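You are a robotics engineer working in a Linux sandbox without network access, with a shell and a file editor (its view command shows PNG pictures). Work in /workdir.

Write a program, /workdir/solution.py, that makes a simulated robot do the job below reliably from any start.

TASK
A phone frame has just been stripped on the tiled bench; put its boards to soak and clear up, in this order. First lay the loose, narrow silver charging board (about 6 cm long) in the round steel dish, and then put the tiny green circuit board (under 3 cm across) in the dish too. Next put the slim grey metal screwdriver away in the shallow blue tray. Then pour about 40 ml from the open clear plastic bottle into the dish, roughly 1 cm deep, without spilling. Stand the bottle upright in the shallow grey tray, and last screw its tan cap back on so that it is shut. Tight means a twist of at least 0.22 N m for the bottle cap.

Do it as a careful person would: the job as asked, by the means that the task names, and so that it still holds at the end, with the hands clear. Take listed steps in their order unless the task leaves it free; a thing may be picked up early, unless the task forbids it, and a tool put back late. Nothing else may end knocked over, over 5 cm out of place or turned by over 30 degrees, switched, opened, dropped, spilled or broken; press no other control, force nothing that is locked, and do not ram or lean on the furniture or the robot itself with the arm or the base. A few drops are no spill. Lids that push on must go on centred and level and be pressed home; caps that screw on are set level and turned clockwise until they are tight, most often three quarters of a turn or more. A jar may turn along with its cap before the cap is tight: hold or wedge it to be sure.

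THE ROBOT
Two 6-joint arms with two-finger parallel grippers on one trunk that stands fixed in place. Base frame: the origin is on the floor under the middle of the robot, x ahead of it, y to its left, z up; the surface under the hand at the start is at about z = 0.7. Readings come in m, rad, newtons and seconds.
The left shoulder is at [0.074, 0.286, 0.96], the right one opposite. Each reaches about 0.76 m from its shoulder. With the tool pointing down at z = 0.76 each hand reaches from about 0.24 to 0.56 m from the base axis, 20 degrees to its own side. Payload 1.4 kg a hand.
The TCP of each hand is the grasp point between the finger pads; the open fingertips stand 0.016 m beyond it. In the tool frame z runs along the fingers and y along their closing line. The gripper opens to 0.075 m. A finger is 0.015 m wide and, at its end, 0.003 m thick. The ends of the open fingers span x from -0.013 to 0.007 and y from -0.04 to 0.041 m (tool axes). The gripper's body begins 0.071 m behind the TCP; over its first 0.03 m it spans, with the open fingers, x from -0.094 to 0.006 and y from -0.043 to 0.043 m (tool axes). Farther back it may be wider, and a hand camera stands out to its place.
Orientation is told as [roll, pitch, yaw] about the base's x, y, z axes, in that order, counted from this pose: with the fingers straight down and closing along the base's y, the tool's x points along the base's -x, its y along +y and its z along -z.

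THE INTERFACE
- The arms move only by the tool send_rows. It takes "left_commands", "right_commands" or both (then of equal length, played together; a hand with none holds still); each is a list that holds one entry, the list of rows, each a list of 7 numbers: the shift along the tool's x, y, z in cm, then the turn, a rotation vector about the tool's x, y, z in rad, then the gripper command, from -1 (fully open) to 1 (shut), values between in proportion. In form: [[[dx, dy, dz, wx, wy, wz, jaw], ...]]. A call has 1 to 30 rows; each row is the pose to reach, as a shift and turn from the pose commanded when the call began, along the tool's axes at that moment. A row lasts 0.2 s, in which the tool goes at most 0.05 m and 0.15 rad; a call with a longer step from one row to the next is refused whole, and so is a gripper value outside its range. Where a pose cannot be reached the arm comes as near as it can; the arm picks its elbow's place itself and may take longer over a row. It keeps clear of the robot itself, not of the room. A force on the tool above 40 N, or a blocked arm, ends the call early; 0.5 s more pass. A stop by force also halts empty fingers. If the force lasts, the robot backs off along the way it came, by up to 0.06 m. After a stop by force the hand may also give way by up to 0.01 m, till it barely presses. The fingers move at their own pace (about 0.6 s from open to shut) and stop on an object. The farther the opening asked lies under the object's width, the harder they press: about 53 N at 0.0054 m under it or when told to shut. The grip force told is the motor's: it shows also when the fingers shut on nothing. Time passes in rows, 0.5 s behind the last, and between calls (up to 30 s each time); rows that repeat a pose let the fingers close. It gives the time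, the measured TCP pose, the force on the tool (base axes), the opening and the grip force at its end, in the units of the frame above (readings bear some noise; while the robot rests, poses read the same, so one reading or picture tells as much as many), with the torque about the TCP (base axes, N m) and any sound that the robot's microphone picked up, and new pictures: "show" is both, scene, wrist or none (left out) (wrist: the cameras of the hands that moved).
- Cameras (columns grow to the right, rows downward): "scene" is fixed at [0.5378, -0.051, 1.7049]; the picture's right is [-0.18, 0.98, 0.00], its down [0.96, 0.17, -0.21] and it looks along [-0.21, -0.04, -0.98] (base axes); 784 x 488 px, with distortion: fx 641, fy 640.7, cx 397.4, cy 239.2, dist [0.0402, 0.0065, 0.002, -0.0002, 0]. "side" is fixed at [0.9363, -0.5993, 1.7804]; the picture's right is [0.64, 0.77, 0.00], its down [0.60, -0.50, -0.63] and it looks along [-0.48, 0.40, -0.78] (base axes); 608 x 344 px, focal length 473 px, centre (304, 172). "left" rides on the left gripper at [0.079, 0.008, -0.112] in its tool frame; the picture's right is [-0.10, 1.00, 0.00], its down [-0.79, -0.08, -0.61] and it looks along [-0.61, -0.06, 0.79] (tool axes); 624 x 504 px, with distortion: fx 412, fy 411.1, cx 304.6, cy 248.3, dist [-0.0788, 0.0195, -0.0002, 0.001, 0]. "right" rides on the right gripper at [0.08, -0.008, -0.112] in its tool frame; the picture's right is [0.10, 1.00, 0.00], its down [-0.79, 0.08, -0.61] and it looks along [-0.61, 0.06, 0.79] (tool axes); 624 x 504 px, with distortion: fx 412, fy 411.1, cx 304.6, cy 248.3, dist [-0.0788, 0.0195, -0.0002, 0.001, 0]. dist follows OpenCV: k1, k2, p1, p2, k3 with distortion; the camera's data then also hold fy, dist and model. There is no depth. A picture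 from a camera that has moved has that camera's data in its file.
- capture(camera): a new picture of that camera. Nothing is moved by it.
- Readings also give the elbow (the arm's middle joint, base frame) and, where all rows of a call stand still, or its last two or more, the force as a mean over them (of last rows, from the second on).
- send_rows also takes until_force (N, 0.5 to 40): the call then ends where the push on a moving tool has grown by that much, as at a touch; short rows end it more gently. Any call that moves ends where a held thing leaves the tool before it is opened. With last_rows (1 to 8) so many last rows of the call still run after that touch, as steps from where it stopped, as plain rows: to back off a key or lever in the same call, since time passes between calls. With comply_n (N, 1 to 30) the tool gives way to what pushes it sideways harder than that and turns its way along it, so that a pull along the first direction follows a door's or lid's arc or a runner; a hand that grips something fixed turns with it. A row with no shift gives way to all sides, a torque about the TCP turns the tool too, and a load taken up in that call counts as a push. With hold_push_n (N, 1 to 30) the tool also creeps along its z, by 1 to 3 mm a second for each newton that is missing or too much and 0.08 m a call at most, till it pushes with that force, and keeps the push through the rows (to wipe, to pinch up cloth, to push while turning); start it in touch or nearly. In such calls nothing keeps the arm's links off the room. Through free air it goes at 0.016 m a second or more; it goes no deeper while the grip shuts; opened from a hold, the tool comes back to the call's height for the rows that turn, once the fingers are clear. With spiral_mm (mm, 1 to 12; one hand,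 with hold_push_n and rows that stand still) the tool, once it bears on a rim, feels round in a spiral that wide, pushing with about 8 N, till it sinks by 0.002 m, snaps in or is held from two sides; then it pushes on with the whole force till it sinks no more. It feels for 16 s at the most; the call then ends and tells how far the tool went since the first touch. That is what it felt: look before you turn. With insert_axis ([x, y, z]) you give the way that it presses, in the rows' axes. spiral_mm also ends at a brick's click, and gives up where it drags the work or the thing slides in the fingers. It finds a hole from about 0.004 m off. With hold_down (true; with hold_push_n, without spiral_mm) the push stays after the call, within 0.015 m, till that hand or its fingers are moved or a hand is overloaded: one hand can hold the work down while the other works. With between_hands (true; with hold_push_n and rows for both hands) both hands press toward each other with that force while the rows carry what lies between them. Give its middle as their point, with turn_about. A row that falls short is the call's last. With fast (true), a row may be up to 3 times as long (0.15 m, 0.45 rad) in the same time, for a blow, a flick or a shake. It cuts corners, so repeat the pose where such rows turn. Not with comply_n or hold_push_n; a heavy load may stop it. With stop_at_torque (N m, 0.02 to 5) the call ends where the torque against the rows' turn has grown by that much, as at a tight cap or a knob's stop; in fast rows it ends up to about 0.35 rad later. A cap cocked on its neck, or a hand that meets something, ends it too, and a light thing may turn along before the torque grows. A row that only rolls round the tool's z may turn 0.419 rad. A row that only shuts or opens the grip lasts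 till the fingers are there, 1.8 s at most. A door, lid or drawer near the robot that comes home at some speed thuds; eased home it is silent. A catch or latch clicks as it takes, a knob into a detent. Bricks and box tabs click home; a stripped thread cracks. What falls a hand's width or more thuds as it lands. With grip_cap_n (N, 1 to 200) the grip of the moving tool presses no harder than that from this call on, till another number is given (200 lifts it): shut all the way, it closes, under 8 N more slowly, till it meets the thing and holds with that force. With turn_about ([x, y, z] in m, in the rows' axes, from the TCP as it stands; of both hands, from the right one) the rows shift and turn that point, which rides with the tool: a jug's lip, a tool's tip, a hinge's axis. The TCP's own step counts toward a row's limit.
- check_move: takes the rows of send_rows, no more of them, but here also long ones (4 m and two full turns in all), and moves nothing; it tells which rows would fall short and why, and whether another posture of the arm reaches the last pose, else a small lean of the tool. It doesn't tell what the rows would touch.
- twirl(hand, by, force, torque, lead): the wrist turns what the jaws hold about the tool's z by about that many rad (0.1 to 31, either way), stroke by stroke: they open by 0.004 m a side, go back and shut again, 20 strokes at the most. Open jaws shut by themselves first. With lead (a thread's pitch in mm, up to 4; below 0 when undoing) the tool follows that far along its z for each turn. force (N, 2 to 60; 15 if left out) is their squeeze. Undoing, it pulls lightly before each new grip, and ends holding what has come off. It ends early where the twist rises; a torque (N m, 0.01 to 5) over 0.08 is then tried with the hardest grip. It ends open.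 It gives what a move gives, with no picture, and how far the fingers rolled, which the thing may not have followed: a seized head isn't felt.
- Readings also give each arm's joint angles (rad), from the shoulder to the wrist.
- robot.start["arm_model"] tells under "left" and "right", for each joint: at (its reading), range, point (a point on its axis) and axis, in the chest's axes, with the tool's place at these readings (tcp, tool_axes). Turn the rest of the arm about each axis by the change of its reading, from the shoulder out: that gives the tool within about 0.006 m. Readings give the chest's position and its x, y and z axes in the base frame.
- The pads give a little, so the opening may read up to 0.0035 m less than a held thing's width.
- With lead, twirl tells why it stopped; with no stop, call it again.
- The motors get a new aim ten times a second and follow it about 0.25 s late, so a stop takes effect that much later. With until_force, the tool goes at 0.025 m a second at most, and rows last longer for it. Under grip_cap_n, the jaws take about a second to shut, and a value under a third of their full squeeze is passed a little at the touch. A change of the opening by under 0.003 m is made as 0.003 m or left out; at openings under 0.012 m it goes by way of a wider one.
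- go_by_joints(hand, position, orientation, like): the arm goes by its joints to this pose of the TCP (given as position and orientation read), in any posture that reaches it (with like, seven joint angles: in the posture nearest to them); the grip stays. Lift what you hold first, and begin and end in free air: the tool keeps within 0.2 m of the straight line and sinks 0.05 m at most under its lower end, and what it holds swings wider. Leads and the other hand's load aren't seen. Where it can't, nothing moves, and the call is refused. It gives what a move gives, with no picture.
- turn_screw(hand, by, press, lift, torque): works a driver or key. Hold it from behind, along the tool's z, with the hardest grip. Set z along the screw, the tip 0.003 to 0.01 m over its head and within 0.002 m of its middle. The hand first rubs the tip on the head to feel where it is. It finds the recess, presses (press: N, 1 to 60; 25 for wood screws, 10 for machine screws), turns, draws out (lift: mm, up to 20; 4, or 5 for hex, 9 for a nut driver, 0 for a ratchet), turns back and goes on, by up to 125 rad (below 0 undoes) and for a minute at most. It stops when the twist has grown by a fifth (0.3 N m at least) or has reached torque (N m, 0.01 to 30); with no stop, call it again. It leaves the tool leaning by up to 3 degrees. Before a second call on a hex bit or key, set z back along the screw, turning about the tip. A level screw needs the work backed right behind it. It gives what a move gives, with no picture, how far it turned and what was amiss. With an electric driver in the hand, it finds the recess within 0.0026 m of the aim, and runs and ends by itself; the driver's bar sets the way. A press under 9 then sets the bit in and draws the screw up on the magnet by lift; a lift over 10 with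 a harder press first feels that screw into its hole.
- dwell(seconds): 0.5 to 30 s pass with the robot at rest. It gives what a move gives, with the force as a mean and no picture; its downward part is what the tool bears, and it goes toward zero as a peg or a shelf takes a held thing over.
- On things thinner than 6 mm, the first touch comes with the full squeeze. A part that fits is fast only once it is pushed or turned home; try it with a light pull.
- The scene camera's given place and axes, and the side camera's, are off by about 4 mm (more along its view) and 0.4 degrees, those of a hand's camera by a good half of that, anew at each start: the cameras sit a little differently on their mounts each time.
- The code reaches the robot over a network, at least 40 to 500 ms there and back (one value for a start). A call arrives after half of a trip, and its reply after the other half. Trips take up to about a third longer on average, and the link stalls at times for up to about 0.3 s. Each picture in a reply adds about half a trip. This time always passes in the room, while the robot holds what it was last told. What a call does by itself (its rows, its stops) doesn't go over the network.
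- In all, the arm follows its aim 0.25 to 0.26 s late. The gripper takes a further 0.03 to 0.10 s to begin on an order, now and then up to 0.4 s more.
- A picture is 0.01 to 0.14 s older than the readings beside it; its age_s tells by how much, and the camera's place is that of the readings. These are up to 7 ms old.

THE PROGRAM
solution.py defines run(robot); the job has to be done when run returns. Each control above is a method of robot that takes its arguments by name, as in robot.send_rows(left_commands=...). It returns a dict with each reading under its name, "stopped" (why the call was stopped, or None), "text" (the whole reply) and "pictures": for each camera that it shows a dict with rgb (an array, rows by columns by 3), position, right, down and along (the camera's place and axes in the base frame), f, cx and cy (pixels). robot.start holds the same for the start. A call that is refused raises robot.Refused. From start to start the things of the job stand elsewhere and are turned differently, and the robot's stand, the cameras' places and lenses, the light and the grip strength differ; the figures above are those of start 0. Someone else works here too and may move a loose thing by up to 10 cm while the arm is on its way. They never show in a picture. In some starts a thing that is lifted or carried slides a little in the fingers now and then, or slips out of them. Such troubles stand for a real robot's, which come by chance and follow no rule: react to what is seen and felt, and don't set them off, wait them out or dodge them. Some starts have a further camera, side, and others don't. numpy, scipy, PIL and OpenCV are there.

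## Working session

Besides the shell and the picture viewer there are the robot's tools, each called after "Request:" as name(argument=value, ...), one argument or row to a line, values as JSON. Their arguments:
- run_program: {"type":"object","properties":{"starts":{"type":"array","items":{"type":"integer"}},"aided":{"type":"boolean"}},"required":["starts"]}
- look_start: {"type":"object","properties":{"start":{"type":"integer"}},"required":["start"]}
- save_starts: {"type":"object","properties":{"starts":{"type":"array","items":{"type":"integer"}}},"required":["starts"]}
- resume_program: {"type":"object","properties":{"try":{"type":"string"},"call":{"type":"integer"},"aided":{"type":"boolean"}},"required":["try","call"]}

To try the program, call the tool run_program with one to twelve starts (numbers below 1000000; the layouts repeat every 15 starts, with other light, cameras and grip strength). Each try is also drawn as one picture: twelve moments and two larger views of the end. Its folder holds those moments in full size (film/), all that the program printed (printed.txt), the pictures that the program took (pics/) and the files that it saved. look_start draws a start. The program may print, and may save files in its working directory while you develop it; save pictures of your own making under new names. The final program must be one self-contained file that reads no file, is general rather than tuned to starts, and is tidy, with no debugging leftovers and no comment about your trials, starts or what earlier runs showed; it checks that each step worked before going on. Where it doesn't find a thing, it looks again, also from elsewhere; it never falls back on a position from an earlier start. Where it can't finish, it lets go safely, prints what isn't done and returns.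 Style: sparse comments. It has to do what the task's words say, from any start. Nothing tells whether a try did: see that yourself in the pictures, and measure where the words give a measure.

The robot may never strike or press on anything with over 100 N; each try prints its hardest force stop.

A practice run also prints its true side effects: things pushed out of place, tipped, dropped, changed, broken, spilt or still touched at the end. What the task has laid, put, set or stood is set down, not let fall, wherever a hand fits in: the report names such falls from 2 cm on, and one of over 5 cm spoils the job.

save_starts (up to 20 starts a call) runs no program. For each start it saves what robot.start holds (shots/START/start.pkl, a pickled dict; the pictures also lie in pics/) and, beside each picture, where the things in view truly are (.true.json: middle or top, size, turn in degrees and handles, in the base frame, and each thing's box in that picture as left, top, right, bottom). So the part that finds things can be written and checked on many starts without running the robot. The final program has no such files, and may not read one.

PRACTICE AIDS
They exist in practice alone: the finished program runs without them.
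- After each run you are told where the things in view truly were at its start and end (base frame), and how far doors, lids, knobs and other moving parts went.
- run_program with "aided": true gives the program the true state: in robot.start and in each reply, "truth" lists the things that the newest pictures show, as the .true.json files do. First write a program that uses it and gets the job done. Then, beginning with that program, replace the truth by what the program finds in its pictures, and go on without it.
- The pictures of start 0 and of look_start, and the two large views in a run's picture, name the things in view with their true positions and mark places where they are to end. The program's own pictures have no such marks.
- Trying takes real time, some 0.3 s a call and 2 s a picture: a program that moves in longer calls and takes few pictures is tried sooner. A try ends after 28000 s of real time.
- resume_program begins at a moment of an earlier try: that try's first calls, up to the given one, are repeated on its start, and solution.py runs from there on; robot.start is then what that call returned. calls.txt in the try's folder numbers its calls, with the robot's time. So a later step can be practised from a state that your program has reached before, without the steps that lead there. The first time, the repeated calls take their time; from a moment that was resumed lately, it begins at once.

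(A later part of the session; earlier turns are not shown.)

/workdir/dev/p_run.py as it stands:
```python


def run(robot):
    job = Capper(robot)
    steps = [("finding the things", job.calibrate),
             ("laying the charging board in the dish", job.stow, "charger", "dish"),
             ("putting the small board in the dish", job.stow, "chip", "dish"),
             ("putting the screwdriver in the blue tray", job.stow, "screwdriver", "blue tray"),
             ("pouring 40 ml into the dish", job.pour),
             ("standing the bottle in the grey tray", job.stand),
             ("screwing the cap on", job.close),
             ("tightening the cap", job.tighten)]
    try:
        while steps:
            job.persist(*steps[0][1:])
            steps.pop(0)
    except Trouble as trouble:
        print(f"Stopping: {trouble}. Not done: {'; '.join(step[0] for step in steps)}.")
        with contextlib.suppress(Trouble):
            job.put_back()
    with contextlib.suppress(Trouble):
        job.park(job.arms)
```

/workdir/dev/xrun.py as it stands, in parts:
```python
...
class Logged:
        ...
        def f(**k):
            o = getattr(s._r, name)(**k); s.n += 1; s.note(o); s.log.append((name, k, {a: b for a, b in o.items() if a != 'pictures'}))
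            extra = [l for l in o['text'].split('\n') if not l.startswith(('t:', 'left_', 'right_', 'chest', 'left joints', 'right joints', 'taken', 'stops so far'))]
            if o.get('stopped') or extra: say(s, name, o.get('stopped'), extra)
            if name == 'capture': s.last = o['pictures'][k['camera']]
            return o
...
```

```bash
cd /workdir/dev; cat p_plan.py p_eyes.py; cat fin.sh
```

```text
@functools.cache
def hand_balls(width):
    """Balls (x, y, z, radius) that cover the hand, in the tool's frame."""
    balls = [(0.079, 0, -0.112, 0.027), (0.035, 0, -0.125, 0.025)] + [(-0.044, 0, z, 0.04) for z in (-0.13, -0.18, -0.23)]
    balls += [(x, y, -0.083, 0.017) for x in np.linspace(-0.083, -0.005, 4) for y in np.linspace(-0.045, 0.045, 4)]
    for z, r in ((0.0145, 0.0015), (0.005, 0.002), (-0.005, 0.003), (-0.016, 0.004), (-0.03, 0.007), (-0.048, 0.01)):
        spine = np.linspace(0.76 * z - 0.016 + r, 0.0065 - r, 3)
        balls += [(x, side * (width / 2 + r), z, r) for x in spine for side in (-1, 1)]
    balls += [(x, side * (width / 2 + 0.012), -0.062, 0.013) for x in np.linspace(-0.08, -0.005, 5) for side in (-1, 1)]
    return np.array(balls)


def balls_of(arm):
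    return np.vstack([hand_balls(round(arm.width, 3)), *([arm.hold.balls] if arm.hold else [])])


def bulk(arm, q, balls):
    """Centres and radii of the hand's balls and of those that cover the arm, for any stack of postures."""
    p, R, _, P = arm.forward(q + arm.error(q))
    links = np.linspace(P[..., 1:4, :], P[..., 2:5, :], 8, axis=-2).reshape(q.shape[:-1] + (24, 3))
    return np.concatenate([p[..., None, :] + balls[:, :3] @ flip(R), links], -2) + arm.shift, np.r_[balls[:, 3], [0.04] * 24]


class Hold:
    """A thing in the hand, with its frame given in the tool's."""

    def __init__(self, thing, p, R):
        self.thing, self.name, shape = thing, thing.name, thing.shape
        self.taken = thing.foot, turn_about(UP, thing.pose[2] if shape.period else bearing(R[:, 1]) - np.pi / 2)
        self.foot, self.axes = (thing.foot - p) @ R, R.T @ self.taken[1]
        self.rings = np.vstack([shape.points[::4] * shape.stretch + UP * z for z in np.linspace(0, shape.top, int(shape.top / 0.025) + 1)])

    @property
    def balls(self):
        return np.c_[self.foot + self.rings @ self.axes.T, np.zeros(len(self.rings))]

    def tool(self, foot, axes):
        R = axes @ self.axes.T
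        return foot - R @ self.foot, R


# Centre, half size and corner radius of the robot's crossbar and shoulders, and of what bounds its work space, from the bench's front.
BODY = [((0, 0, 0.833), (0.166, 0.6, 0.027), 0), *[((0.06, y, 0.9), (0.065, 0.065, 0.135), 0.065) for y in (-0.3, 0.3)]]
BOUNDS = [((0.96, 0, 1.23), (0.5, 1, 0.3), 0), ((0.3, 1.03, 1), (1, 0.5, 1), 0)]
AREA = np.array([[0.17, -0.48], [0.78, 0.56]])
HOVER = UP * 0.05
GAZE = np.array([-0.37, 0, 0.93])


class Room:
    """Where the things are, and how the arms get round them."""

    def __init__(self, robot):
        self.robot, self.arms = robot, [Arm(robot, hand) for hand in HANDS]
        self.things, self.parked, self.claims = {}, set(), {}
        self.berth, self.front = 0.04, AREA[0, 0]
        self.random = np.random.default_rng(0)

    def other(self, arm):
        return self.arms[arm is self.arms[0]]

    def distance_to(self, arm, points, postures=None):
        """How far the points are from the arm, its hand and its load, wherever it is or is about to be."""
        centres, radii = bulk(arm, np.array(postures or [arm.q, *self.claims.get(arm, [])]), balls_of(arm))
        gaps, nearest = KDTree(centres.reshape(-1, 3)).query(points)
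        return gaps - radii[nearest % len(radii)]

    def gaps(self, arm, q, balls, skip=(), sink=0.0):
        """The gap between the balls and each obstacle; fingers and load may come nearer to the bench by sink."""
        centres, as_read = (p[..., None, :] + balls[:, :3] @ flip(R) for p, R in (arm.pose(q), arm.forward(q)[:2]))
        gaps = itertools.chain([centres[..., 2] - BENCH + sink * (balls[:, 3] < 0.012)],
                               (prism(as_read - centre, *size) for centre, *size in BODY),
                               (prism(centres - [self.front, 0, 0] - centre, *size) for centre, *size in BOUNDS),
                               (thing.distance(centres) for name, thing in self.things.items() if name not in skip))
        return np.array([(gap - balls[:, 3]).min(-1) for gap in gaps])

    def gap_between_arms(self, arm, q, balls):
        centres, radii = bulk(arm, q, balls)
        return (self.distance_to(self.other(arm), centres) - radii).min(-1) - 0.025

    def strain(self, arm, p, R, balls, skip=(), shifts=(0 * HOVER, HOVER / 2, HOVER)):
        """A cost for each pose and its shifts that grows without bound near a joint's limit or an obstacle."""
        joints, margins = zip(*[arm.reach(p + shift, R) for shift in shifts])
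        margin, gap = np.min(margins, 0) - 0.02, np.zeros(len(p))
        if margin.max() > 0:
            gap[margin > 0] = np.min([self.gaps(arm, q[margin > 0], balls, skip, 0.03) for q in joints], (0, 1))
        return np.where(gap > 0, 0.04 / (abs(margin) + 0.01) + 0.004 / (abs(gap) + 0.0005), np.inf)

    def route(self, arm, goal, skip=()):
        """Two waypoints that lead clear of everything; a load stays low, near upright and over the bench."""
        balls, best = balls_of(arm), np.linspace(arm.q, goal, 4)
        if arm.hold and arm.hold.name == "bottle":
            # Leave room for it to slide down.
            balls = np.vstack([balls, arm.hold.balls - np.r_[arm.hold.axes[:, 2] * 0.02, 0]])
        for spread in (0, 0.15, 0.4, 0.25, 0.1, *[0.8, 0.4, 0.2, 0.1, 0.05] * 3):
            noise = self.random.normal(size=(50 if spread else 1, 4, 6)) * np.array([[0], [1], [1], [0]])
            ways = best + noise * np.linspace(0, spread, len(noise))[:, None, None]
            q = np.linspace(ways[:, :-1], ways[:, 1:], 12, axis=2).reshape(len(ways), -1, 6)
            p, R = arm.pose(q)
            gaps = self.gaps(arm, q, balls, skip)
            if self.other(arm) not in self.parked:
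                gaps = np.r_[gaps, [self.gap_between_arms(arm, q, balls)]]
            wanted = np.min([gaps[..., [end]] + 0.3 * norm(p - p[:, [end]], axis=2) for end in (0, -1)], 0).clip(max=self.berth)
            lack = np.maximum(wanted - gaps, 0).max((0, 2)) + np.maximum(min(0.04, arm.slack(best).min()) - arm.slack(ways).min(1), 0)
            cost = 200 * lack + norm(np.diff(ways, axis=1), axis=2).sum(1)
            if arm.hold:
                upright, ahead = (R @ arm.hold.axes)[..., 2, 2], p[..., 0]
                cost += 10 * p[..., 2].mean(1)
                for value, slack in ((upright, 0.1), (ahead, 0)):
                    cost += 30 * np.maximum(value[:, [0, -1]].min(1) - slack - value.min(1), 0)
            best, lack = ways[cost.argmin()], lack[cost.argmin()]
            if lack < 0.001 and spread < 0.2:
                break
        if lack > self.berth / 2:
            raise Trouble(f"there is no clear way for the {arm.hand} arm")
        return best[1:]

    def go(self, arm, p, R, skip=()):
        if not self.claims:
            self.park([self.other(arm)])
        self.parked.discard(arm)
        arm.glide(self.route(arm, arm.solve(p, R), skip), 0.6 if arm.hold else 1)

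    def park(self, arms):
        self.claims = {}
        for arm in sorted(arms, key=lambda arm: bool(arm.hold)):
            if arm not in self.parked:
                lean = np.arccos(-arm.hold.axes[2, 2]) if arm.hold else 0.0
                p = arm.base + [0.16 + 0.24 * np.sin(lean), 0.13 * np.sign(arm.base[1]), 0.97]
                arm.glide(self.route(arm, arm.solve(p, tool_axes(0.0, lean))), 0.6 if arm.hold else 1)
                self.parked.add(arm)

    def lookouts(self, arm, points, nearest=0.2):
        """Random clear poses of the hand, and which of the points its camera sees from each."""
        aims, spread = self.random.choice(points, 1500), self.random.uniform
        yaw, (roll, side, lean) = bearing(aims - arm.base), rad(spread([-90, -20, -25], [90, 20, 55], (len(aims), 3))).T
        R = turn(heading(yaw) * side[:, None]) @ turn(heading(yaw - np.pi / 2) * lean[:, None]) @ tool_axes(yaw + roll)
        p = aims - R @ arm.eye - R @ GAZE * spread(nearest, 0.38, (len(aims), 1))
        q, margin = arm.reach(p, R)
        good = (margin > 0.12) & (self.gaps(arm, q, hand_balls(FULL_OPENING)).min(0) > self.berth + 0.01)
        p, R = p[good], R[good]
        x, y, z = np.moveaxis((points - (p + R @ arm.eye)[:, None]) @ R @ arm.lens, 2, 0)
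        return p, R, (abs(x) < 0.65 * z) & (y > -0.52 * z) & (y < 0.12 * z) & (z < 0.45)


LANDMARKS = ("blue tray", "grey tray", "phone", "dish")


class Eyes(Room):
    """Finds the things, and learns from them how the arms truly stand."""

    def __init__(self, robot):
        super().__init__(robot)
        self.scene = self.latest = self.before = None
        self.lifted, self.released, self.finished, self.doubts = set(), set(), set(), []
        self.misses = collections.Counter()

    def shoot(self, arm):
        return HandView(self.robot.capture(camera=arm.hand)["pictures"][arm.hand], arm)

    def overhead(self):
        view = View(self.robot.capture(camera="scene")["pictures"]["scene"])
        view.noise[:] = self.scene.noise if self.scene else 0
        view.place()
        for arm in self.arms:
            view.hide(*bulk(arm, arm.q, balls_of(arm)))
        return view

    def detect(self, view, name, old=None, least=-0.3):
        """The thing at its best fit in the view, favouring its old place; None if nothing fits."""
        low, high = old.pose[:2] + [[-0.13], [0.13]] if old and view.arm else AREA
        larger = [self.things[other] for other in itertools.takewhile(name.__ne__, SHAPES) if other in self.things]
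        scores, poses = view.scores(name, low, high, view.without(larger), self.front)
        if old:
            scores += 0.4 * np.exp(-(norm(poses[:, :2] - old.pose[:2], axis=1) / 0.03) ** 2)
        if name in GRIPS:
            scores[np.min([norm(poses[:, :2] - arm.base[:2], axis=1) for arm in self.arms], 0) > 0.58] = -9
        for doubted in self.doubts:
            scores -= 0.7 * (doubted.name == name and not view.arm) * (norm(poses[:, :2] - doubted.pose[:2], axis=1) < 0.025)
        return Thing(name, poses[scores.argmax()]) if scores.max() > least else None

    def survey(self):
        """Clear the overhead camera's sight and bring all things' places up to date."""
        self.park(self.arms)
        view = self.latest = self.overhead()
        if not self.scene:
            self.front = view.bench_front()
        for name in SHAPES:
            if name in self.finished or any(arm.hold and arm.hold.name == name for arm in self.arms):
                continue
            old = self.things.pop(name, None)
            if new := self.detect(view, name, old):
                if name in LANDMARKS:
                    refine([view], new, (4, 3, 2))
                self.things[name] = old if old and norm(new.foot - old.foot) < 0.004 else new

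    def find(self, name):
        """Search with the free hands' cameras, from high up, for what the overhead one does not show."""
        x, y = grid(*(np.arange(low, high, 0.025) for low, high in AREA.T))
        unseen = np.c_[x, y, 0 * x + BENCH][x > self.front]
        for arm in [arm for arm in self.arms for _ in range(8) if not arm.hold]:
            if name in self.things or not len(unseen):
                break
            p, R, seen = self.lookouts(arm, unseen, 0.28)
            counts = seen.sum(1) * (p[:, 2] > BENCH + 0.18)
            if counts.max(initial=0) > 8:
                self.go(arm, p[counts.argmax()], R[counts.argmax()])
                view = self.shoot(arm)
                if found := self.detect(view, name, least=0.1):
                    self.things[name] = found
                view.free = cv2.erode(view.free, np.ones((61, 61)))
                unseen = unseen[~(seen[counts.argmax()] & view.shows(view.project(unseen)))]
        if name not in self.things:
            raise Trouble(f"the {name} is not to be seen")

    def need(self, *names):
        self.survey()
        for name in names:
            self.find(name)

    def calibrate(self):
        """Picture the large things from very different postures and fit each arm's faults to them."""
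        self.scene = None
        self.survey()
        self.scene, marks = self.latest, [self.things[name] for name in LANDMARKS if name in self.things]
        if len(marks) < 2:
            raise Trouble("too few things are in sight to check the arms against")
        points, views = np.vstack([mark.carry(mark.shape.points) for mark in marks]), [self.scene]
        match_things(self.scene, marks, 2.5)
        for arm in self.arms:
            self.berth, own, first = 0.04, [], HandView(self.robot.start["pictures"][arm.hand], arm)
            self.park([self.other(arm)])
            for count in range(12):
                p, R, seen = self.lookouts(arm, points, 0.3 if len(own) < 3 else 0.18)
                q = arm.reach(p, R)[0]
                novelty = np.min([norm((q - view.q) * [1.5, 1.5, 1.5, 1, 1, 0.6], axis=1) for view in own] or [1], 0)
                k = (novelty * np.minimum(seen.sum(1), 110 if own else 400)).argmax()
                self.go(arm, p[k], R[k])
                view = self.shoot(arm)
                fit_mount(arm, [view, first, *own])
                if self.register(view, marks, rad(3 if own else 8)):
                    own.append(view)
                    for slack in (10, 0.1):
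                        view.spread = view.spread * slack
                        adjust(views + own, marks, self.arms, scale=1 if slack > 1 else 0.5)
                self.berth = 0.04 if len(own) < 3 else 0.02
                if len(own) == 8:
                    break
            if len(own) < 5:
                raise Trouble(f"the {arm.hand} hand's camera does not agree with the overhead one")
            views += own
            for _ in range(2):
                for view in views:
                    match_things(view, marks, 2.5)
                adjust(views, marks, self.arms)
        self.berth, self.front = 0.015, self.scene.bench_front()
        return True

    @staticmethod
    def register(view, marks, span):
        aim_roughly(view, marks, span)
        spread, view.spread = view.spread, np.repeat([0.015, 0.06], 3)
        for reach in (12, 8, 5, 3):
            match_things(view, marks, reach)
            adjust([view], [], scale=reach / 5)
        view.spread, (count, share) = spread, agreement(view)
        return count > 40 and share > 0.5

    def look(self, arm, name):
        """Find a thing again from close by, as the hand sees it."""
        view, old = self.shoot(arm), self.things.pop(name)
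        new = self.detect(view, name, old)
        if not new:
            self.doubts.append(old)
            raise Trouble(f"the {name} is not where it was seen")
        refine([view], new, (6, 4, 2.5))
        self.things[name] = new
        return new
#!/bin/bash
cd /workdir/dev; ./mk.sh p_kin.py p_arm.py p_view.py p_world.py p_plan.py p_eyes.py p_job.py p_pour.py p_cap.py p_run.py; python -m pyflakes ../solution.py; python -c "import ast;ast.parse(open('../solution.py').read())"; wc ../solution.py; md5sum ../solution.py
```

```bash
cd /workdir/dev; ./b.sh >/dev/null 2>&1; OMP_NUM_THREADS=1 timeout 500 python sim.py "range(4)" 2>&1 | tail -12; ./fin.sh 2>&1 | tail -3; grep -n "#" ../solution.py | cut -c1-170; grep -nE "open\(|pickle|truth|imwrite|os\." ../solution.py
```

```text
python3.13: No module named pyflakes
 1722 11042 90041 ../solution.py
403005f8bf16194ef6bbd48f8350cd33  ../solution.py
141:    # Joint offsets, sag under load, twist of the camera's mount, shift of the base.
252:            # A stop on torque takes its axis from the first row.
341:            # A slim thing's sides end with it, unlike a joint between tiles.
355:# Heights of the label's edges; between the first two runs a blue band.
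367:    # Its thin tip hardly shows, so it is given more room lengthwise.
370:# A bias, and the weights of the cues along the outline, inside it and around it.
731:        # Shifts in mm and a swing about the fingers' closing line in degrees.
815:# Centre, half size and corner radius of the robot's crossbar and shoulders, and of what bounds its work space, from the bench's front.
866:            # Leave room for it to slide down.
1054:# Spots to pinch a thing at are x, y, heading in degrees, width and cost. The chip is too thin for a leaning hand,
1055:# and the fingers stop just under its width, since a harder pinch can shoot it away.
1102:        # A fingertip that sinks beyond the bench's front catches on it.
1484:            # A resting arm creeps, and its readings tell only a part of that.
1521:                # Once the liquid flows, a step gives about what it is meant to.
1559:# The cap's way onto the neck: outward and up from the mouth (mm), tilt (degrees), and mm a row.
```

Request:
run_program(
  starts=[1026,1027,1028,1029,1030,1032],
)

```text
start 1026: the program ran to its end; ended at 737 s after 283 calls; force stops 0; side effects: none; picture: runs/064_start1026/film.png
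truly, at the start (base frame, m): charging board middle [0.335, 0.094, 0.702], turned 16.0 degrees; dish top [0.518, -0.009, 0.704], turned -79.0 degrees; small circuit board middle [0.369, 0.185, 0.701], turned 161.0 degrees; steel alcohol dish middle [0.518, -0.009, 0.716], turned -79.0 degrees; grey precision screwdriver middle [0.342, 0.378, 0.704], turned 119.0 degrees; board tray top [0.57, 0.24, 0.702], turned -90.0 degrees; alcohol bottle middle [0.67, -0.278, 0.778], turned -24.0 degrees; scrap tray top [0.429, -0.212, 0.702], turned -58.0 degrees; bottle cap middle [0.39, 0.04, 0.711], turned -90.0 degrees; grey scrap tray middle [0.429, -0.212, 0.712], turned -58.0 degrees; blue board tray middle [0.57, 0.24, 0.712], turned -90.0 degrees; foil tape strip middle [0.634, 0.038, 0.702], turned -90.0 degrees; foil tape tail middle [0.654, 0.038, 0.702], turned to -0.2 degrees (shut 0.0, open 100.0); stripped phone frame middle [0.65, 0.0, 0.703], turned -90.0 degrees; foil tape tail middle [0.67, 0.038, 0.702], turned to 0.2 degrees (shut 0.0, open 100.0)
truly, at the end (base frame, m): charging board middle [0.515, -0.007, 0.706], turned 42.0 degrees; dish top [0.517, -0.008, 0.704], turned -79.0 degrees; small circuit board middle [0.521, -0.009, 0.708], turned 40.0 degrees; steel alcohol dish middle [0.517, -0.008, 0.716], turned -79.0 degrees; grey precision screwdriver middle [0.569, 0.243, 0.706], turned 70.0 degrees; board tray top [0.57, 0.24, 0.702], turned -90.0 degrees; alcohol bottle middle [0.42, -0.215, 0.78], turned 3.0 degrees; scrap tray top [0.429, -0.212, 0.702], turned -58.0 degrees; bottle cap middle [0.42, -0.215, 0.85], turned -17.0 degrees; grey scrap tray middle [0.429, -0.212, 0.712], turned -58.0 degrees; empty red can middle [0.616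, 0.454, 0.768], turned -132.0 degrees
truly, parts that move: foil tape tail turns from 0 (shut) to 100 (open) degrees: -0.2 at the start, -0.2 to -0.2 on the way, -0.2 at the end; foil tape tail turns from 0 (shut) to 100 (open) degrees: 0.2 at the start, 0.2 to 0.2 on the way, 0.2 at the end; far board catch slides from 0 (shut) to 1 (open) mm: -0 at the start, -0 to -0 on the way, -0 at the end; near board catch slides from 0 (shut) to 1 (open) mm: -0 at the start, -0 to -0 on the way, -0 at the end; foil tape tail turns from 0 (shut) to 100 (open) degrees: -0.2 at the start, -0.2 to -0.2 on the way, -0.2 at the end; curved tweezers arm turns from 0 (shut) to 4 (open) degrees: -0 at the start, -0 to -0 on the way, -0 at the end
Poured about 39 ml.

start 1027: the program ran to its end; ended at 969 s after 358 calls; force stops 1, the hardest at 40 N; side effects: none; picture: runs/064_start1027/film.png
truly, at the start (base frame, m): charging board middle [0.254, 0.147, 0.702], turned 23.0 degrees; dish top [0.436, -0.008, 0.704], turned 161.0 degrees; small circuit board middle [0.376, 0.206, 0.701], turned -143.0 degrees; steel alcohol dish middle [0.436, -0.008, 0.716], turned 161.0 degrees; grey precision screwdriver middle [0.227, 0.285, 0.704], turned -103.0 degrees; board tray top [0.47, 0.24, 0.702], turned -90.0 degrees; alcohol bottle middle [0.534, -0.159, 0.778], turned -119.0 degrees; scrap tray top [0.256, -0.158, 0.702], turned 76.0 degrees; grey scrap tray middle [0.256, -0.158, 0.712], turned 76.0 degrees; bottle cap middle [0.29, 0.04, 0.711], turned -90.0 degrees; blue board tray middle [0.47, 0.24, 0.712], turned -90.0 degrees; foil tape strip middle [0.534, 0.038, 0.702], turned -90.0 degrees; stripped phone frame middle [0.55, 0.0,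 0.703], turned -90.0 degrees; foil tape tail middle [0.554, 0.038, 0.702], turned to -0.2 degrees (shut 0.0, open 100.0); empty red can middle [0.516, 0.454, 0.768], turned -132.0 degrees; foil tape tail middle [0.57, 0.038, 0.702], turned to 0.2 degrees (shut 0.0, open 100.0)
truly, at the end (base frame, m): charging board middle [0.433, -0.007, 0.706], turned -20.0 degrees; dish top [0.433, -0.007, 0.704], turned 161.0 degrees; small circuit board middle [0.433, -0.01, 0.708], turned -131.0 degrees; steel alcohol dish middle [0.433, -0.007, 0.716], turned 161.0 degrees; grey precision screwdriver middle [0.47, 0.24, 0.706], turned -110.0 degrees; board tray top [0.47, 0.24, 0.702], turned -90.0 degrees; alcohol bottle middle [0.238, -0.152, 0.78], turned 151.0 degrees; scrap tray top [0.256, -0.157, 0.702], turned 76.0 degrees; bottle cap middle [0.238, -0.152, 0.85], turned 36.0 degrees; empty red can middle [0.516, 0.454, 0.768], turned -132.0 degrees; grey scrap tray middle [0.256, -0.157, 0.712], turned 76.0 degrees; blue board tray middle [0.47, 0.24, 0.712], turned -90.0 degrees; sponge middle [0.38, -0.708, 0.716]; narrow charger lead tip middle [0.543, -0.443, 0.703], turned 179.0 degrees; yellow power strip middle [0.554, -0.576, 0.726], turned -104.0 degrees; blue phone cover middle [0.275, -0.795, 0.711], turned 0.0 degrees
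truly, parts that move: foil tape tail turns from 0 (shut) to 100 (open) degrees: -0.2 at the start, -0.2 to -0.2 on the way, -0.2 at the end; foil tape tail turns from 0 (shut) to 100 (open) degrees: 0.2 at the start, 0.2 to 0.2 on the way, 0.2 at the end; pliers handle turns from 0 (shut) to 38 (open) degrees: 0 at the start, 0 to 0 on the way, 0 at the end; curved tweezers arm turns from 0 (shut) to 4 (open) degrees: -0 at the start, -0 to -0 on the way, -0 at the end; near board catch slides from 0 (shut) to 1 (open) mm: -0 at the start, -0 to -0 on the way, -0 at the end; far board catch slides from 0 (shut) to 1 (open) mm: -0 at the start, -0 to -0 on the way, -0 at the end
Trying again: the charger is not between the fingers.
Trying again: the left arm was stopped: stopped in row 1 (left hand): the force on the tool passed its limit at 40 N (the readings are from after the stop); the commanded pose is now the measured one.
Poured about 42 ml.

start 1028: the program ran to its end; ended at 768 s after 314 calls; force stops 0; side effects: none; picture: runs/064_start1028/film.png
truly, at the start (base frame, m): charging board middle [0.252, 0.194, 0.702], turned 3.0 degrees; dish top [0.49, 0.074, 0.704], turned 12.0 degrees; small circuit board middle [0.325, 0.334, 0.701], turned 169.0 degrees; steel alcohol dish middle [0.49, 0.074, 0.716], turned 12.0 degrees; grey precision screwdriver middle [0.388, 0.196, 0.704], turned 140.0 degrees; board tray top [0.52, 0.24, 0.702], turned -90.0 degrees; alcohol bottle middle [0.604, -0.235, 0.778], turned 60.0 degrees; scrap tray top [0.352, -0.109, 0.702], turned -23.0 degrees; grey scrap tray middle [0.352, -0.109, 0.712], turned -23.0 degrees; bottle cap middle [0.34, 0.04, 0.711], turned -90.0 degrees; blue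 board tray middle [0.52, 0.24, 0.712], turned -90.0 degrees; foil tape strip middle [0.584, 0.038, 0.702], turned -90.0 degrees; empty red can middle [0.566, 0.454, 0.768], turned -132.0 degrees; foil tape tail middle [0.604, 0.038, 0.702], turned to -0.2 degrees (shut 0.0, open 100.0); foil tape tail middle [0.62, 0.038, 0.702], turned to 0.2 degrees (shut 0.0, open 100.0); stripped phone frame middle [0.6, 0.0, 0.703], turned -90.0 degrees
truly, at the end (base frame, m): charging board middle [0.486, 0.076, 0.706], turned -20.0 degrees; dish top [0.49, 0.074, 0.704], turned 12.0 degrees; small circuit board middle [0.489, 0.078, 0.708], turned 79.0 degrees; steel alcohol dish middle [0.49, 0.074, 0.716], turned 12.0 degrees; grey precision screwdriver middle [0.521, 0.239, 0.706], turned 120.0 degrees; board tray top [0.52, 0.24, 0.702], turned -90.0 degrees; alcohol bottle middle [0.332, -0.115, 0.78], turned 122.0 degrees; scrap tray top [0.352, -0.109, 0.702], turned -23.0 degrees; bottle cap middle [0.332, -0.115, 0.85], turned 5.0 degrees; empty red can middle [0.566, 0.454, 0.768], turned -132.0 degrees; sponge middle [0.43, -0.708, 0.716]; grey scrap tray middle [0.352, -0.109, 0.712], turned -23.0 degrees; blue board tray middle [0.52, 0.24, 0.712], turned -90.0 degrees
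truly, parts that move: foil tape tail turns from 0 (shut) to 100 (open) degrees: -0.2 at the start, -0.2 to -0.2 on the way, -0.2 at the end; foil tape tail turns from 0 (shut) to 100 (open) degrees: 0.2 at the start, 0.2 to 0.2 on the way, 0.2 at the end; near board catch slides from 0 (shut) to 1 (open) mm: -0 at the start, -0 to -0 on the way, -0 at the end; far board catch slides from 0 (shut) to 1 (open) mm: -0 at the start, -0 to -0 on the way, -0 at the end; foil tape tail turns from 0 (shut) to 100 (open) degrees: -0.2 at the start, -0.2 to -0.2 on the way, -0.2 at the end
Poured about 39 ml.

start 1029: the program ran to its end; ended at 894 s after 305 calls; force stops 0; side effects: none; picture: runs/064_start1029/film.png
truly, at the start (base frame, m): charging board middle [0.343, 0.098, 0.702], turned -170.0 degrees; dish top [0.452, -0.013, 0.704], turned -92.0 degrees; small circuit board middle [0.331, 0.276, 0.701], turned -65.0 degrees; steel alcohol dish middle [0.452, -0.013, 0.716], turned -92.0 degrees; grey precision screwdriver middle [0.409, 0.135, 0.704], turned 124.0 degrees; board tray top [0.52, 0.19, 0.702], turned -90.0 degrees; alcohol bottle middle [0.537, -0.345, 0.778], turned -128.0 degrees; scrap tray top [0.379, -0.233, 0.702], turned -109.0 degrees; grey scrap tray middle [0.379, -0.233, 0.712], turned -109.0 degrees; bottle cap middle [0.34, -0.01, 0.711], turned -90.0 degrees; blue board tray middle [0.52, 0.19, 0.712], turned -90.0 degrees; foil tape strip middle [0.584, -0.012, 0.702], turned -90.0 degrees; foil tape tail middle [0.604, -0.012, 0.702], turned to -0.2 degrees (shut 0.0, open 100.0); stripped phone frame middle [0.6, -0.05, 0.703], turned -90.0 degrees; foil tape tail middle [0.62, -0.012, 0.702],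 turned to 0.2 degrees (shut 0.0, open 100.0); empty red can middle [0.566, 0.404, 0.768], turned -132.0 degrees
truly, at the end (base frame, m): charging board middle [0.452, -0.014, 0.706], turned 141.0 degrees; dish top [0.452, -0.013, 0.704], turned -92.0 degrees; small circuit board middle [0.459, -0.023, 0.708], turned -58.0 degrees; steel alcohol dish middle [0.452, -0.013, 0.716], turned -92.0 degrees; grey precision screwdriver middle [0.521, 0.192, 0.706], turned 110.0 degrees; board tray top [0.52, 0.19, 0.702], turned -90.0 degrees; alcohol bottle middle [0.362, -0.238, 0.78], turned -93.0 degrees; scrap tray top [0.379, -0.233, 0.702], turned -109.0 degrees; bottle cap middle [0.362, -0.238, 0.85], turned 12.0 degrees; grey scrap tray middle [0.379, -0.233, 0.712], turned -109.0 degrees; empty red can middle [0.566, 0.404, 0.768], turned -132.0 degrees
truly, parts that move: foil tape tail turns from 0 (shut) to 100 (open) degrees: -0.2 at the start, -0.2 to -0.2 on the way, -0.2 at the end; foil tape tail turns from 0 (shut) to 100 (open) degrees: 0.2 at the start, 0.2 to 0.2 on the way, 0.2 at the end; foil tape tail turns from 0 (shut) to 100 (open) degrees: -0.2 at the start, -0.2 to -0.2 on the way, -0.2 at the end; near board catch slides from 0 (shut) to 1 (open) mm: -0 at the start, -0 to -0 on the way, -0 at the end; far board catch slides from 0 (shut) to 1 (open) mm: -0 at the start, -0 to -0 on the way, -0 at the end; curved tweezers arm turns from 0 (shut) to 4 (open) degrees: -0 at the start, -0 to -0 on the way, -0 at the end
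Trying again: the left arm was stopped: stopped in row 4 (left hand): the held thing left the tool; the commanded pose is now the measured one.
Trying again: the left arm was stopped: stopped in row 4 (left hand): the held thing left the tool; the commanded pose is now the measured one.
Trying again: the left arm was stopped: stopped in row 4 (left hand): the held thing left the tool; the commanded pose is now the measured one.
Poured about 39 ml.

start 1030: the program ran to its end; ended at 681 s after 279 calls; force stops 0; side effects: none; picture: runs/064_start1030/film.png
truly, at the start (base frame, m): charging board middle [0.264, 0.091, 0.702], turned 109.0 degrees; dish top [0.487, 0.097, 0.704], turned 70.0 degrees; small circuit board middle [0.296, 0.279, 0.701], turned 133.0 degrees; steel alcohol dish middle [0.487, 0.097, 0.716], turned 70.0 degrees; grey precision screwdriver middle [0.402, 0.366, 0.704], turned -115.0 degrees; board tray top [0.52, 0.29, 0.702], turned -90.0 degrees; alcohol bottle middle [0.66, -0.189, 0.778], turned 103.0 degrees; scrap tray top [0.382, -0.047, 0.702], turned -176.0 degrees; grey scrap tray middle [0.382, -0.047, 0.712], turned -176.0 degrees; bottle cap middle [0.34, 0.09, 0.711], turned -90.0 degrees; blue board tray middle [0.52, 0.29, 0.712], turned -90.0 degrees
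truly, at the end (base frame, m): charging board middle [0.483, 0.097, 0.706], turned 150.0 degrees; dish top [0.485, 0.098, 0.704], turned 70.0 degrees; small circuit board middle [0.484, 0.1, 0.708], turned 78.0 degrees; steel alcohol dish middle [0.485, 0.098, 0.716], turned 70.0 degrees; grey precision screwdriver middle [0.521, 0.287, 0.706], turned -110.0 degrees; board tray top [0.52, 0.29, 0.702], turned -90.0 degrees; alcohol bottle middle [0.369, -0.05, 0.78], turned 159.0 degrees; scrap tray top [0.382, -0.047, 0.702], turned -176.0 degrees; sponge middle [0.43, -0.658, 0.716]; empty red can middle [0.566, 0.504, 0.768], turned -132.0 degrees; blue board tray middle [0.52, 0.29, 0.712], turned -90.0 degrees; bottle cap middle [0.369, -0.05, 0.85], turned -14.0 degrees; blue phone cover middle [0.325, -0.745, 0.711], turned 0.0 degrees; blue donor phone middle [0.325, -0.745, 0.706], turned 0.0 degrees; donor phone screen middle [0.325, -0.745, 0.701], slid to 0.0001 (shut 0.0, open 0.001)
truly, parts that move: foil tape tail turns from 0 (shut) to 100 (open) degrees: -0.2 at the start, -0.2 to -0.2 on the way, -0.2 at the end; foil tape tail turns from 0 (shut) to 100 (open) degrees: 0.2 at the start, 0.2 to 0.2 on the way, 0.2 at the end; near board catch slides from 0 (shut) to 1 (open) mm: -0 at the start, -0 to -0 on the way, -0 at the end; far board catch slides from 0 (shut) to 1 (open) mm: -0 at the start, -0 to -0 on the way, -0 at the end; foil tape tail turns from 0 (shut) to 100 (open) degrees: -0.2 at the start, -0.2 to -0.2 on the way, -0.2 at the end; donor phone screen slides from 0 (shut) to 1 (open) mm: 0.1 at the start, 0.1 to 0.1 on the way, 0.1 at the end
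Poured about 39 ml.

start 1032: the program ran to its end; ended at 758 s after 297 calls; force stops 0; side effects: none; picture: runs/064_start1032/film.png
truly, at the start (base frame, m): charging board middle [0.257, 0.194, 0.702], turned -132.0 degrees; dish top [0.395, 0.003, 0.704], turned 136.0 degrees; small circuit board middle [0.213, 0.139, 0.701], turned -82.0 degrees; steel alcohol dish middle [0.395, 0.003, 0.716], turned 136.0 degrees; grey precision screwdriver middle [0.339, 0.331, 0.704], turned -127.0 degrees; board tray top [0.47, 0.19, 0.702], turned -90.0 degrees; alcohol bottle middle [0.495, -0.281, 0.778], turned -156.0 degrees; scrap tray top [0.305, -0.16, 0.702], turned -10.0 degrees; grey scrap tray middle [0.305, -0.16, 0.712], turned -10.0 degrees; bottle cap middle [0.29, -0.01, 0.711], turned -90.0 degrees; blue board tray middle [0.47, 0.19, 0.712], turned -90.0 degrees; foil tape strip middle [0.534, -0.012, 0.702], turned -90.0 degrees; stripped phone frame middle [0.55, -0.05, 0.703], turned -90.0 degrees; foil tape tail middle [0.554, -0.012, 0.702], turned to -0.2 degrees (shut 0.0, open 100.0); foil tape tail middle [0.57, -0.012, 0.702], turned to 0.2 degrees (shut 0.0, open 100.0); empty red can middle [0.516, 0.404, 0.768], turned -132.0 degrees
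truly, at the end (base frame, m): charging board middle [0.395, 0.002, 0.706], turned -130.0 degrees; dish top [0.395, 0.003, 0.704], turned 136.0 degrees; small circuit board middle [0.392, -0.005, 0.707], turned -100.0 degrees; steel alcohol dish middle [0.395, 0.003, 0.716], turned 136.0 degrees; grey precision screwdriver middle [0.47, 0.197, 0.706], turned -119.0 degrees; board tray top [0.47, 0.19, 0.702], turned -90.0 degrees; alcohol bottle middle [0.302, -0.164, 0.78], turned -89.0 degrees; scrap tray top [0.305, -0.16, 0.702], turned -10.0 degrees; bottle cap middle [0.302, -0.164, 0.85], turned 7.0 degrees; empty red can middle [0.516, 0.404, 0.768], turned -132.0 degrees; grey scrap tray middle [0.305, -0.16, 0.712], turned -10.0 degrees; narrow charger lead tip middle [0.543, -0.493, 0.703], turned 179.0 degrees; blue board tray middle [0.47, 0.19, 0.712], turned -90.0 degrees; sponge middle [0.38, -0.758, 0.716]
truly, parts that move: foil tape tail turns from 0 (shut) to 100 (open) degrees: -0.2 at the start, -0.2 to -0.2 on the way, -0.2 at the end; foil tape tail turns from 0 (shut) to 100 (open) degrees: 0.2 at the start, 0.2 to 0.2 on the way, 0.2 at the end; far board catch slides from 0 (shut) to 1 (open) mm: -0 at the start, -0 to -0 on the way, -0 at the end; near board catch slides from 0 (shut) to 1 (open) mm: -0 at the start, -0 to -0 on the way, -0 at the end; foil tape tail turns from 0 (shut) to 100 (open) degrees: -0.2 at the start, -0.2 to -0.2 on the way, -0.2 at the end
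Poured about 39 ml.
```

```bash
cd /workdir/dev; ls ../runs/064_start1027 ../runs/064_start1027/pics | head -60 | tr '\n' ' '; echo; sed -n 38,75p ../runs/064_start1027/calls.txt | cut -c1-260; cat pv.py pw.py
```

```text
../runs/064_start1027: calls.txt film film.png pics printed.txt solution.py  ../runs/064_start1027/pics: 000_left.json 000_left.png 000_right.json 000_right.png 000_scene.json 000_scene.png 000_side.json 000_side.png 004_scene.json 004_scene.png 007_left.json 007_left.png 010_left.json 010_left.png 012_left.json 012_left.png 016_left.json 016_left.png 019_left.json 019_left.png 021_left.json 021_left.png 024_left.json 024_left.png 026_left.json 026_left.png 030_right.json 030_right.png 034_right.json 034_right.png 036_right.json 036_right.png 039_right.json 039_right.png 041_right.json 041_right.png 044_right.json 044_right.png 046_right.json 046_right.png 049_right.json 049_right.png 051_scene.json 051_scene.png 054_left.json 054_left.png 066_scene.json 066_scene.png 069_left.json 069_left.png 077_left.json 
38 119.1 s send_rows
39 119.5 s capture
40 133.4 s send_rows
41 133.8 s capture
42 136.1 s send_rows
43 137.4 s send_rows
44 138.7 s send_rows
45 140.7 s send_rows
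46 142.6 s send_rows
47 145.7 s send_rows
48 147.3 s send_rows
49 149.6 s send_rows
50 153.7 s send_rows
51 154.1 s capture
52 168.4 s send_rows
53 168.8 s capture
54 171.1 s send_rows
55 173.2 s send_rows
56 175.0 s send_rows
57 177.7 s send_rows
58 180.2 s send_rows
59 184.2 s send_rows
60 184.5 s capture
61 186.0 s send_rows
62 187.3 s send_rows
63 188.6 s send_rows
64 191.1 s send_rows
65 192.7 s send_rows
66 195.2 s send_rows
67 200.7 s send_rows
68 201.1 s capture
69 212.0 s capture
70 225.8 s send_rows
71 226.1 s capture
72 228.8 s send_rows
73 230.9 s send_rows
74 232.7 s send_rows
75 234.8 s send_rows
import sys,glob,cv2,numpy as np
d=glob.glob('/workdir/runs/%s*'%sys.argv[1])[0]; ims=[]
for a in sys.argv[2:]:
    for f in sorted(glob.glob(d+'/pics/%s*.png'%a))[:1]:
        im=cv2.imread(f); im=cv2.resize(im,(520,int(520*im.shape[0]/im.shape[1]))); c=np.zeros((420,520,3),np.uint8); c[:im.shape[0]]=im[:420]; cv2.putText(c,f.split('/')[-1],(5,20),0,.6,(0,255,255),2); ims.append(c)
while len(ims)%3: ims.append(ims[0]*0)
cv2.imwrite('/tmp/a.png',np.vstack([np.hstack(ims[i:i+3]) for i in range(0,len(ims),3)]))
import sys,glob,cv2,numpy as np,os
ims=[]
for d in sorted(glob.glob('/workdir/runs/%s*'%sys.argv[1])):
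    F=sorted(glob.glob(d+'/pics/*.png'))[4:]; n=[f.split('_')[-1] for f in F]
    best=(0,0,0); i=0
    while i<len(F):
        j=i
        while j<len(F) and n[j]==n[i]: j+=1
        if i>25 and j-i>best[0]: best=(j-i,i,j)
        i=j
    f=F[best[2]-1]; im=cv2.rotate(cv2.imread(f),cv2.ROTATE_180)[60:,40:-40]; cv2.putText(im,d[-9:]+' '+os.path.basename(f),(5,20),0,.6,(0,255,255),2); ims.append(im)
while len(ims)%3: ims.append(ims[0]*0)
cv2.imwrite('/tmp/a.png',np.vstack([np.hstack(ims[i:i+3]) for i in range(0,len(ims),3)]))
```

View /workdir/runs/064_start1027/film.png

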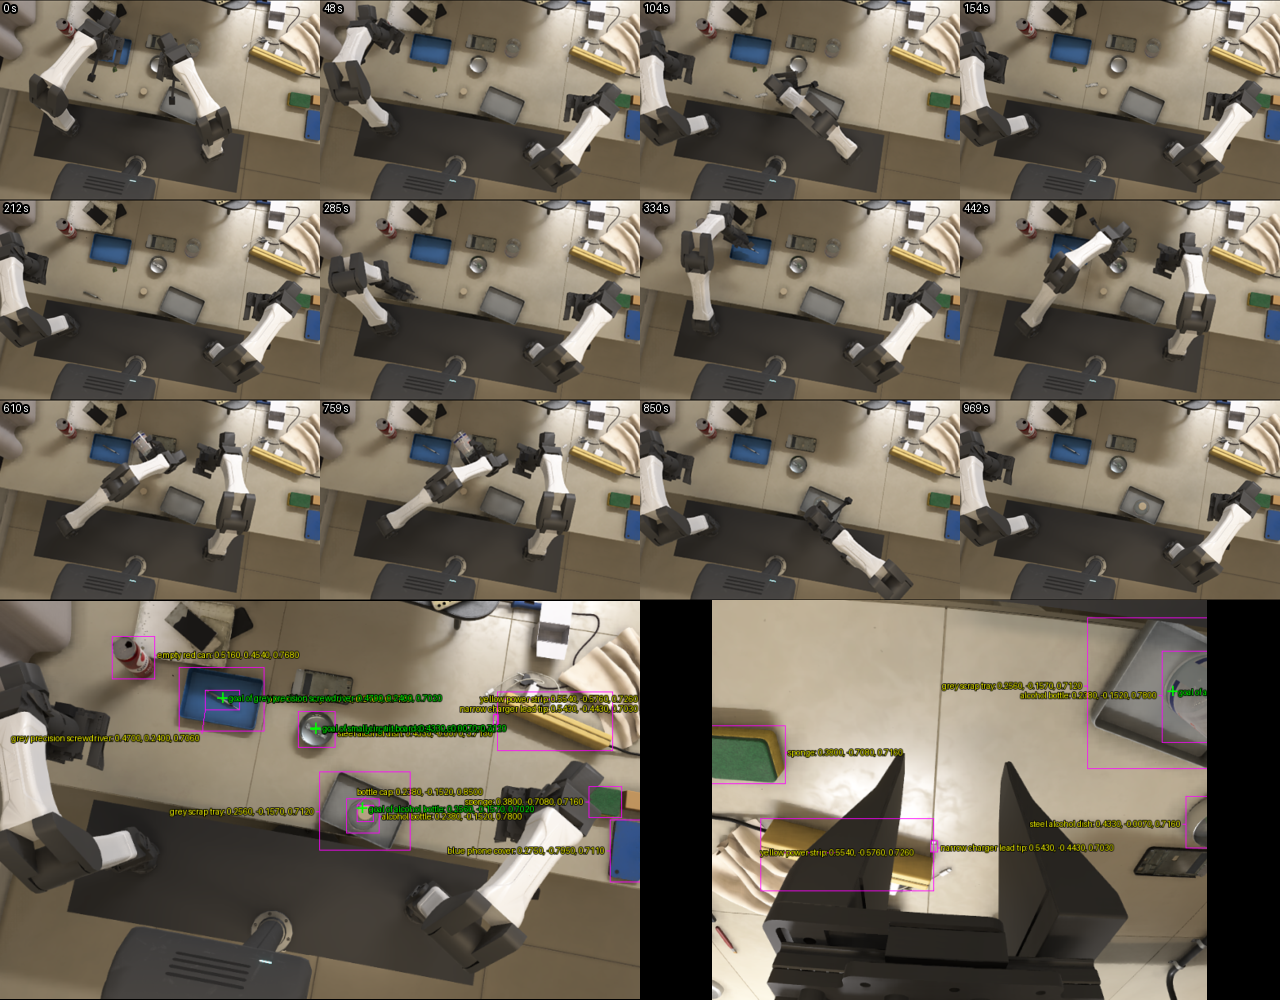

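```bash
cd /workdir/dev; grep -v -E "s (send_rows|capture|dwell)$" ../runs/064_start1027/calls.txt | head; cat ../runs/064_start1027/printed.txt; sed -n 76,150p ../runs/064_start1027/calls.txt | awk '{printf "%s:%s%s ",$1,$2,($4=="capture"?"C":"")}'; echo; ls ../runs/064_start1027/pics/*.png | xargs -n1 basename | tr '\n' ' '; ls ../runs/064_start1027/film
```

```text
138 403.6 s check_move
Trying again: the charger is not between the fingers.
Trying again: the left arm was stopped: stopped in row 1 (left hand): the force on the tool passed its limit at 40 N (the readings are from after the stop); the commanded pose is now the measured one.
Poured about 42 ml.
76:237.3 77:241.2 78:241.6C 79:243.1 80:244.4 81:245.7 82:248.2 83:249.8 84:252.3 85:257.4 86:257.7C 87:268.5C 88:281.4 89:281.8C 90:285.0 91:286.2 92:288.3 93:290.2 94:292.0 95:293.7 96:296.0 97:300.3 98:300.6C 99:313.3 100:313.6C 101:316.7 102:318.0 103:320.1 104:322.0 105:324.9 106:327.3 107:331.6 108:332.0C 109:333.8 110:335.1 111:337.5 112:339.3 113:341.8 114:345.9 115:346.2C 116:354.1C 117:365.4 118:366.7 119:367.1C 120:369.1 121:370.6 122:371.0C 123:372.5 124:373.8 125:375.1 126:376.3 127:377.6 128:380.9 129:382.7 130:384.6 131:386.9 132:387.2C 133:394.7 134:397.0 135:397.3C 136:402.7 137:403.1C 138:403.6 139:405.7 140:406.0C 141:406.6C 142:408.3 143:414.6 144:418.5 145:422.3 146:424.7 147:425.1C 148:425.6C 149:432.4 150:436.2 
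000_left.png 000_right.png 000_scene.png 000_side.png 004_scene.png 007_left.png 010_left.png 012_left.png 016_left.png 019_left.png 021_left.png 024_left.png 026_left.png 030_right.png 034_right.png 036_right.png 039_right.png 041_right.png 044_right.png 046_right.png 049_right.png 051_scene.png 054_left.png 066_scene.png 069_left.png 077_left.png 087_scene.png 088_scene.png 091_left.png 099_left.png 108_scene.png 109_scene.png 111_left.png 122_scene.png 124_left.png 133_left.png 141_scene.png 142_scene.png 145_left.png 148_left.png 159_left.png 163_left.png 165_right.png 168_right.png 169_left.png 176_right.png 177_left.png 183_right.png 184_left.png 189_right.png 190_left.png 196_right.png 197_left.png 203_right.png 204_left.png 209_right.png 210_left.png 216_right.png 217_left.png 223_right.png 224_left.png 229_right.png 230_left.png 236_right.png 237_left.png 242_right.png 243_left.png 249_right.png 250_left.png 255_right.png 257_right.png 258_left.png 265_right.png 267_right.png 268_left.png 275_right.png 277_right.png 278_left.png 283_right.png 285_right.png 286_left.png 292_right.png 294_right.png 295_left.png 300_right.png 302_right.png 303_left.png 309_right.png 311_right.png 315_scene.png 316_left.png 325_left.png 327_scene.png 329_right.png 337_right.png 339_right.png 341_right.png 357_right.png 367_left.png 370_left.png 399_right.png 00_0s.png
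01_48s.png
02_104s.png
03_154s.png
04_212s.png
05_285s.png
06_334s.png
07_442s.png
08_610s.png
09_759s.png
10_850s.png
11_969s.png
```

```bash
cd /workdir/dev; python pv.py 064_start1027 054 069 111 122 124; python - <<'E'
import cv2,numpy as np
a=cv2.imread('/tmp/a.png'); f=cv2.imread('/workdir/runs/064_start1027/film/05_285s.png'); print(f.shape); a[420:,1040:]=cv2.resize(f[100:400,0:372],(520,420)); cv2.imwrite('/tmp/a.png',a)
E
```

```text
(400, 640, 3)
```

View /tmp/a.png

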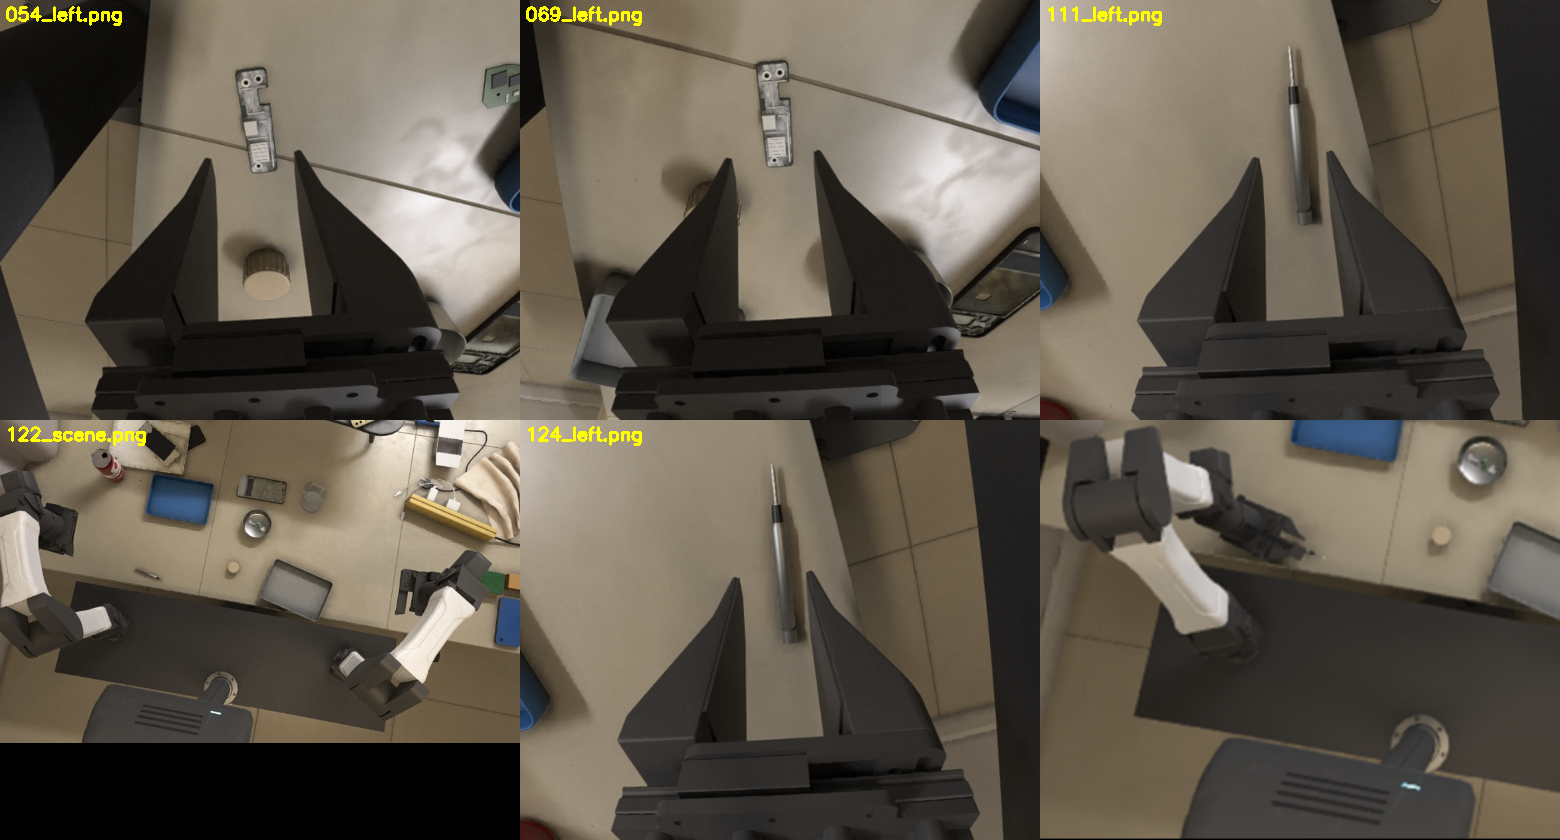

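```bash
cd /workdir/dev; cp ../solution.py final_a.py; cat > ../solution.py <<'E'
def run(robot):
    s = robot.start
    print({k: v for k, v in s.items() if k.startswith("left") or k in ("t", "stopped")})
E
```

```text
(no output)
```

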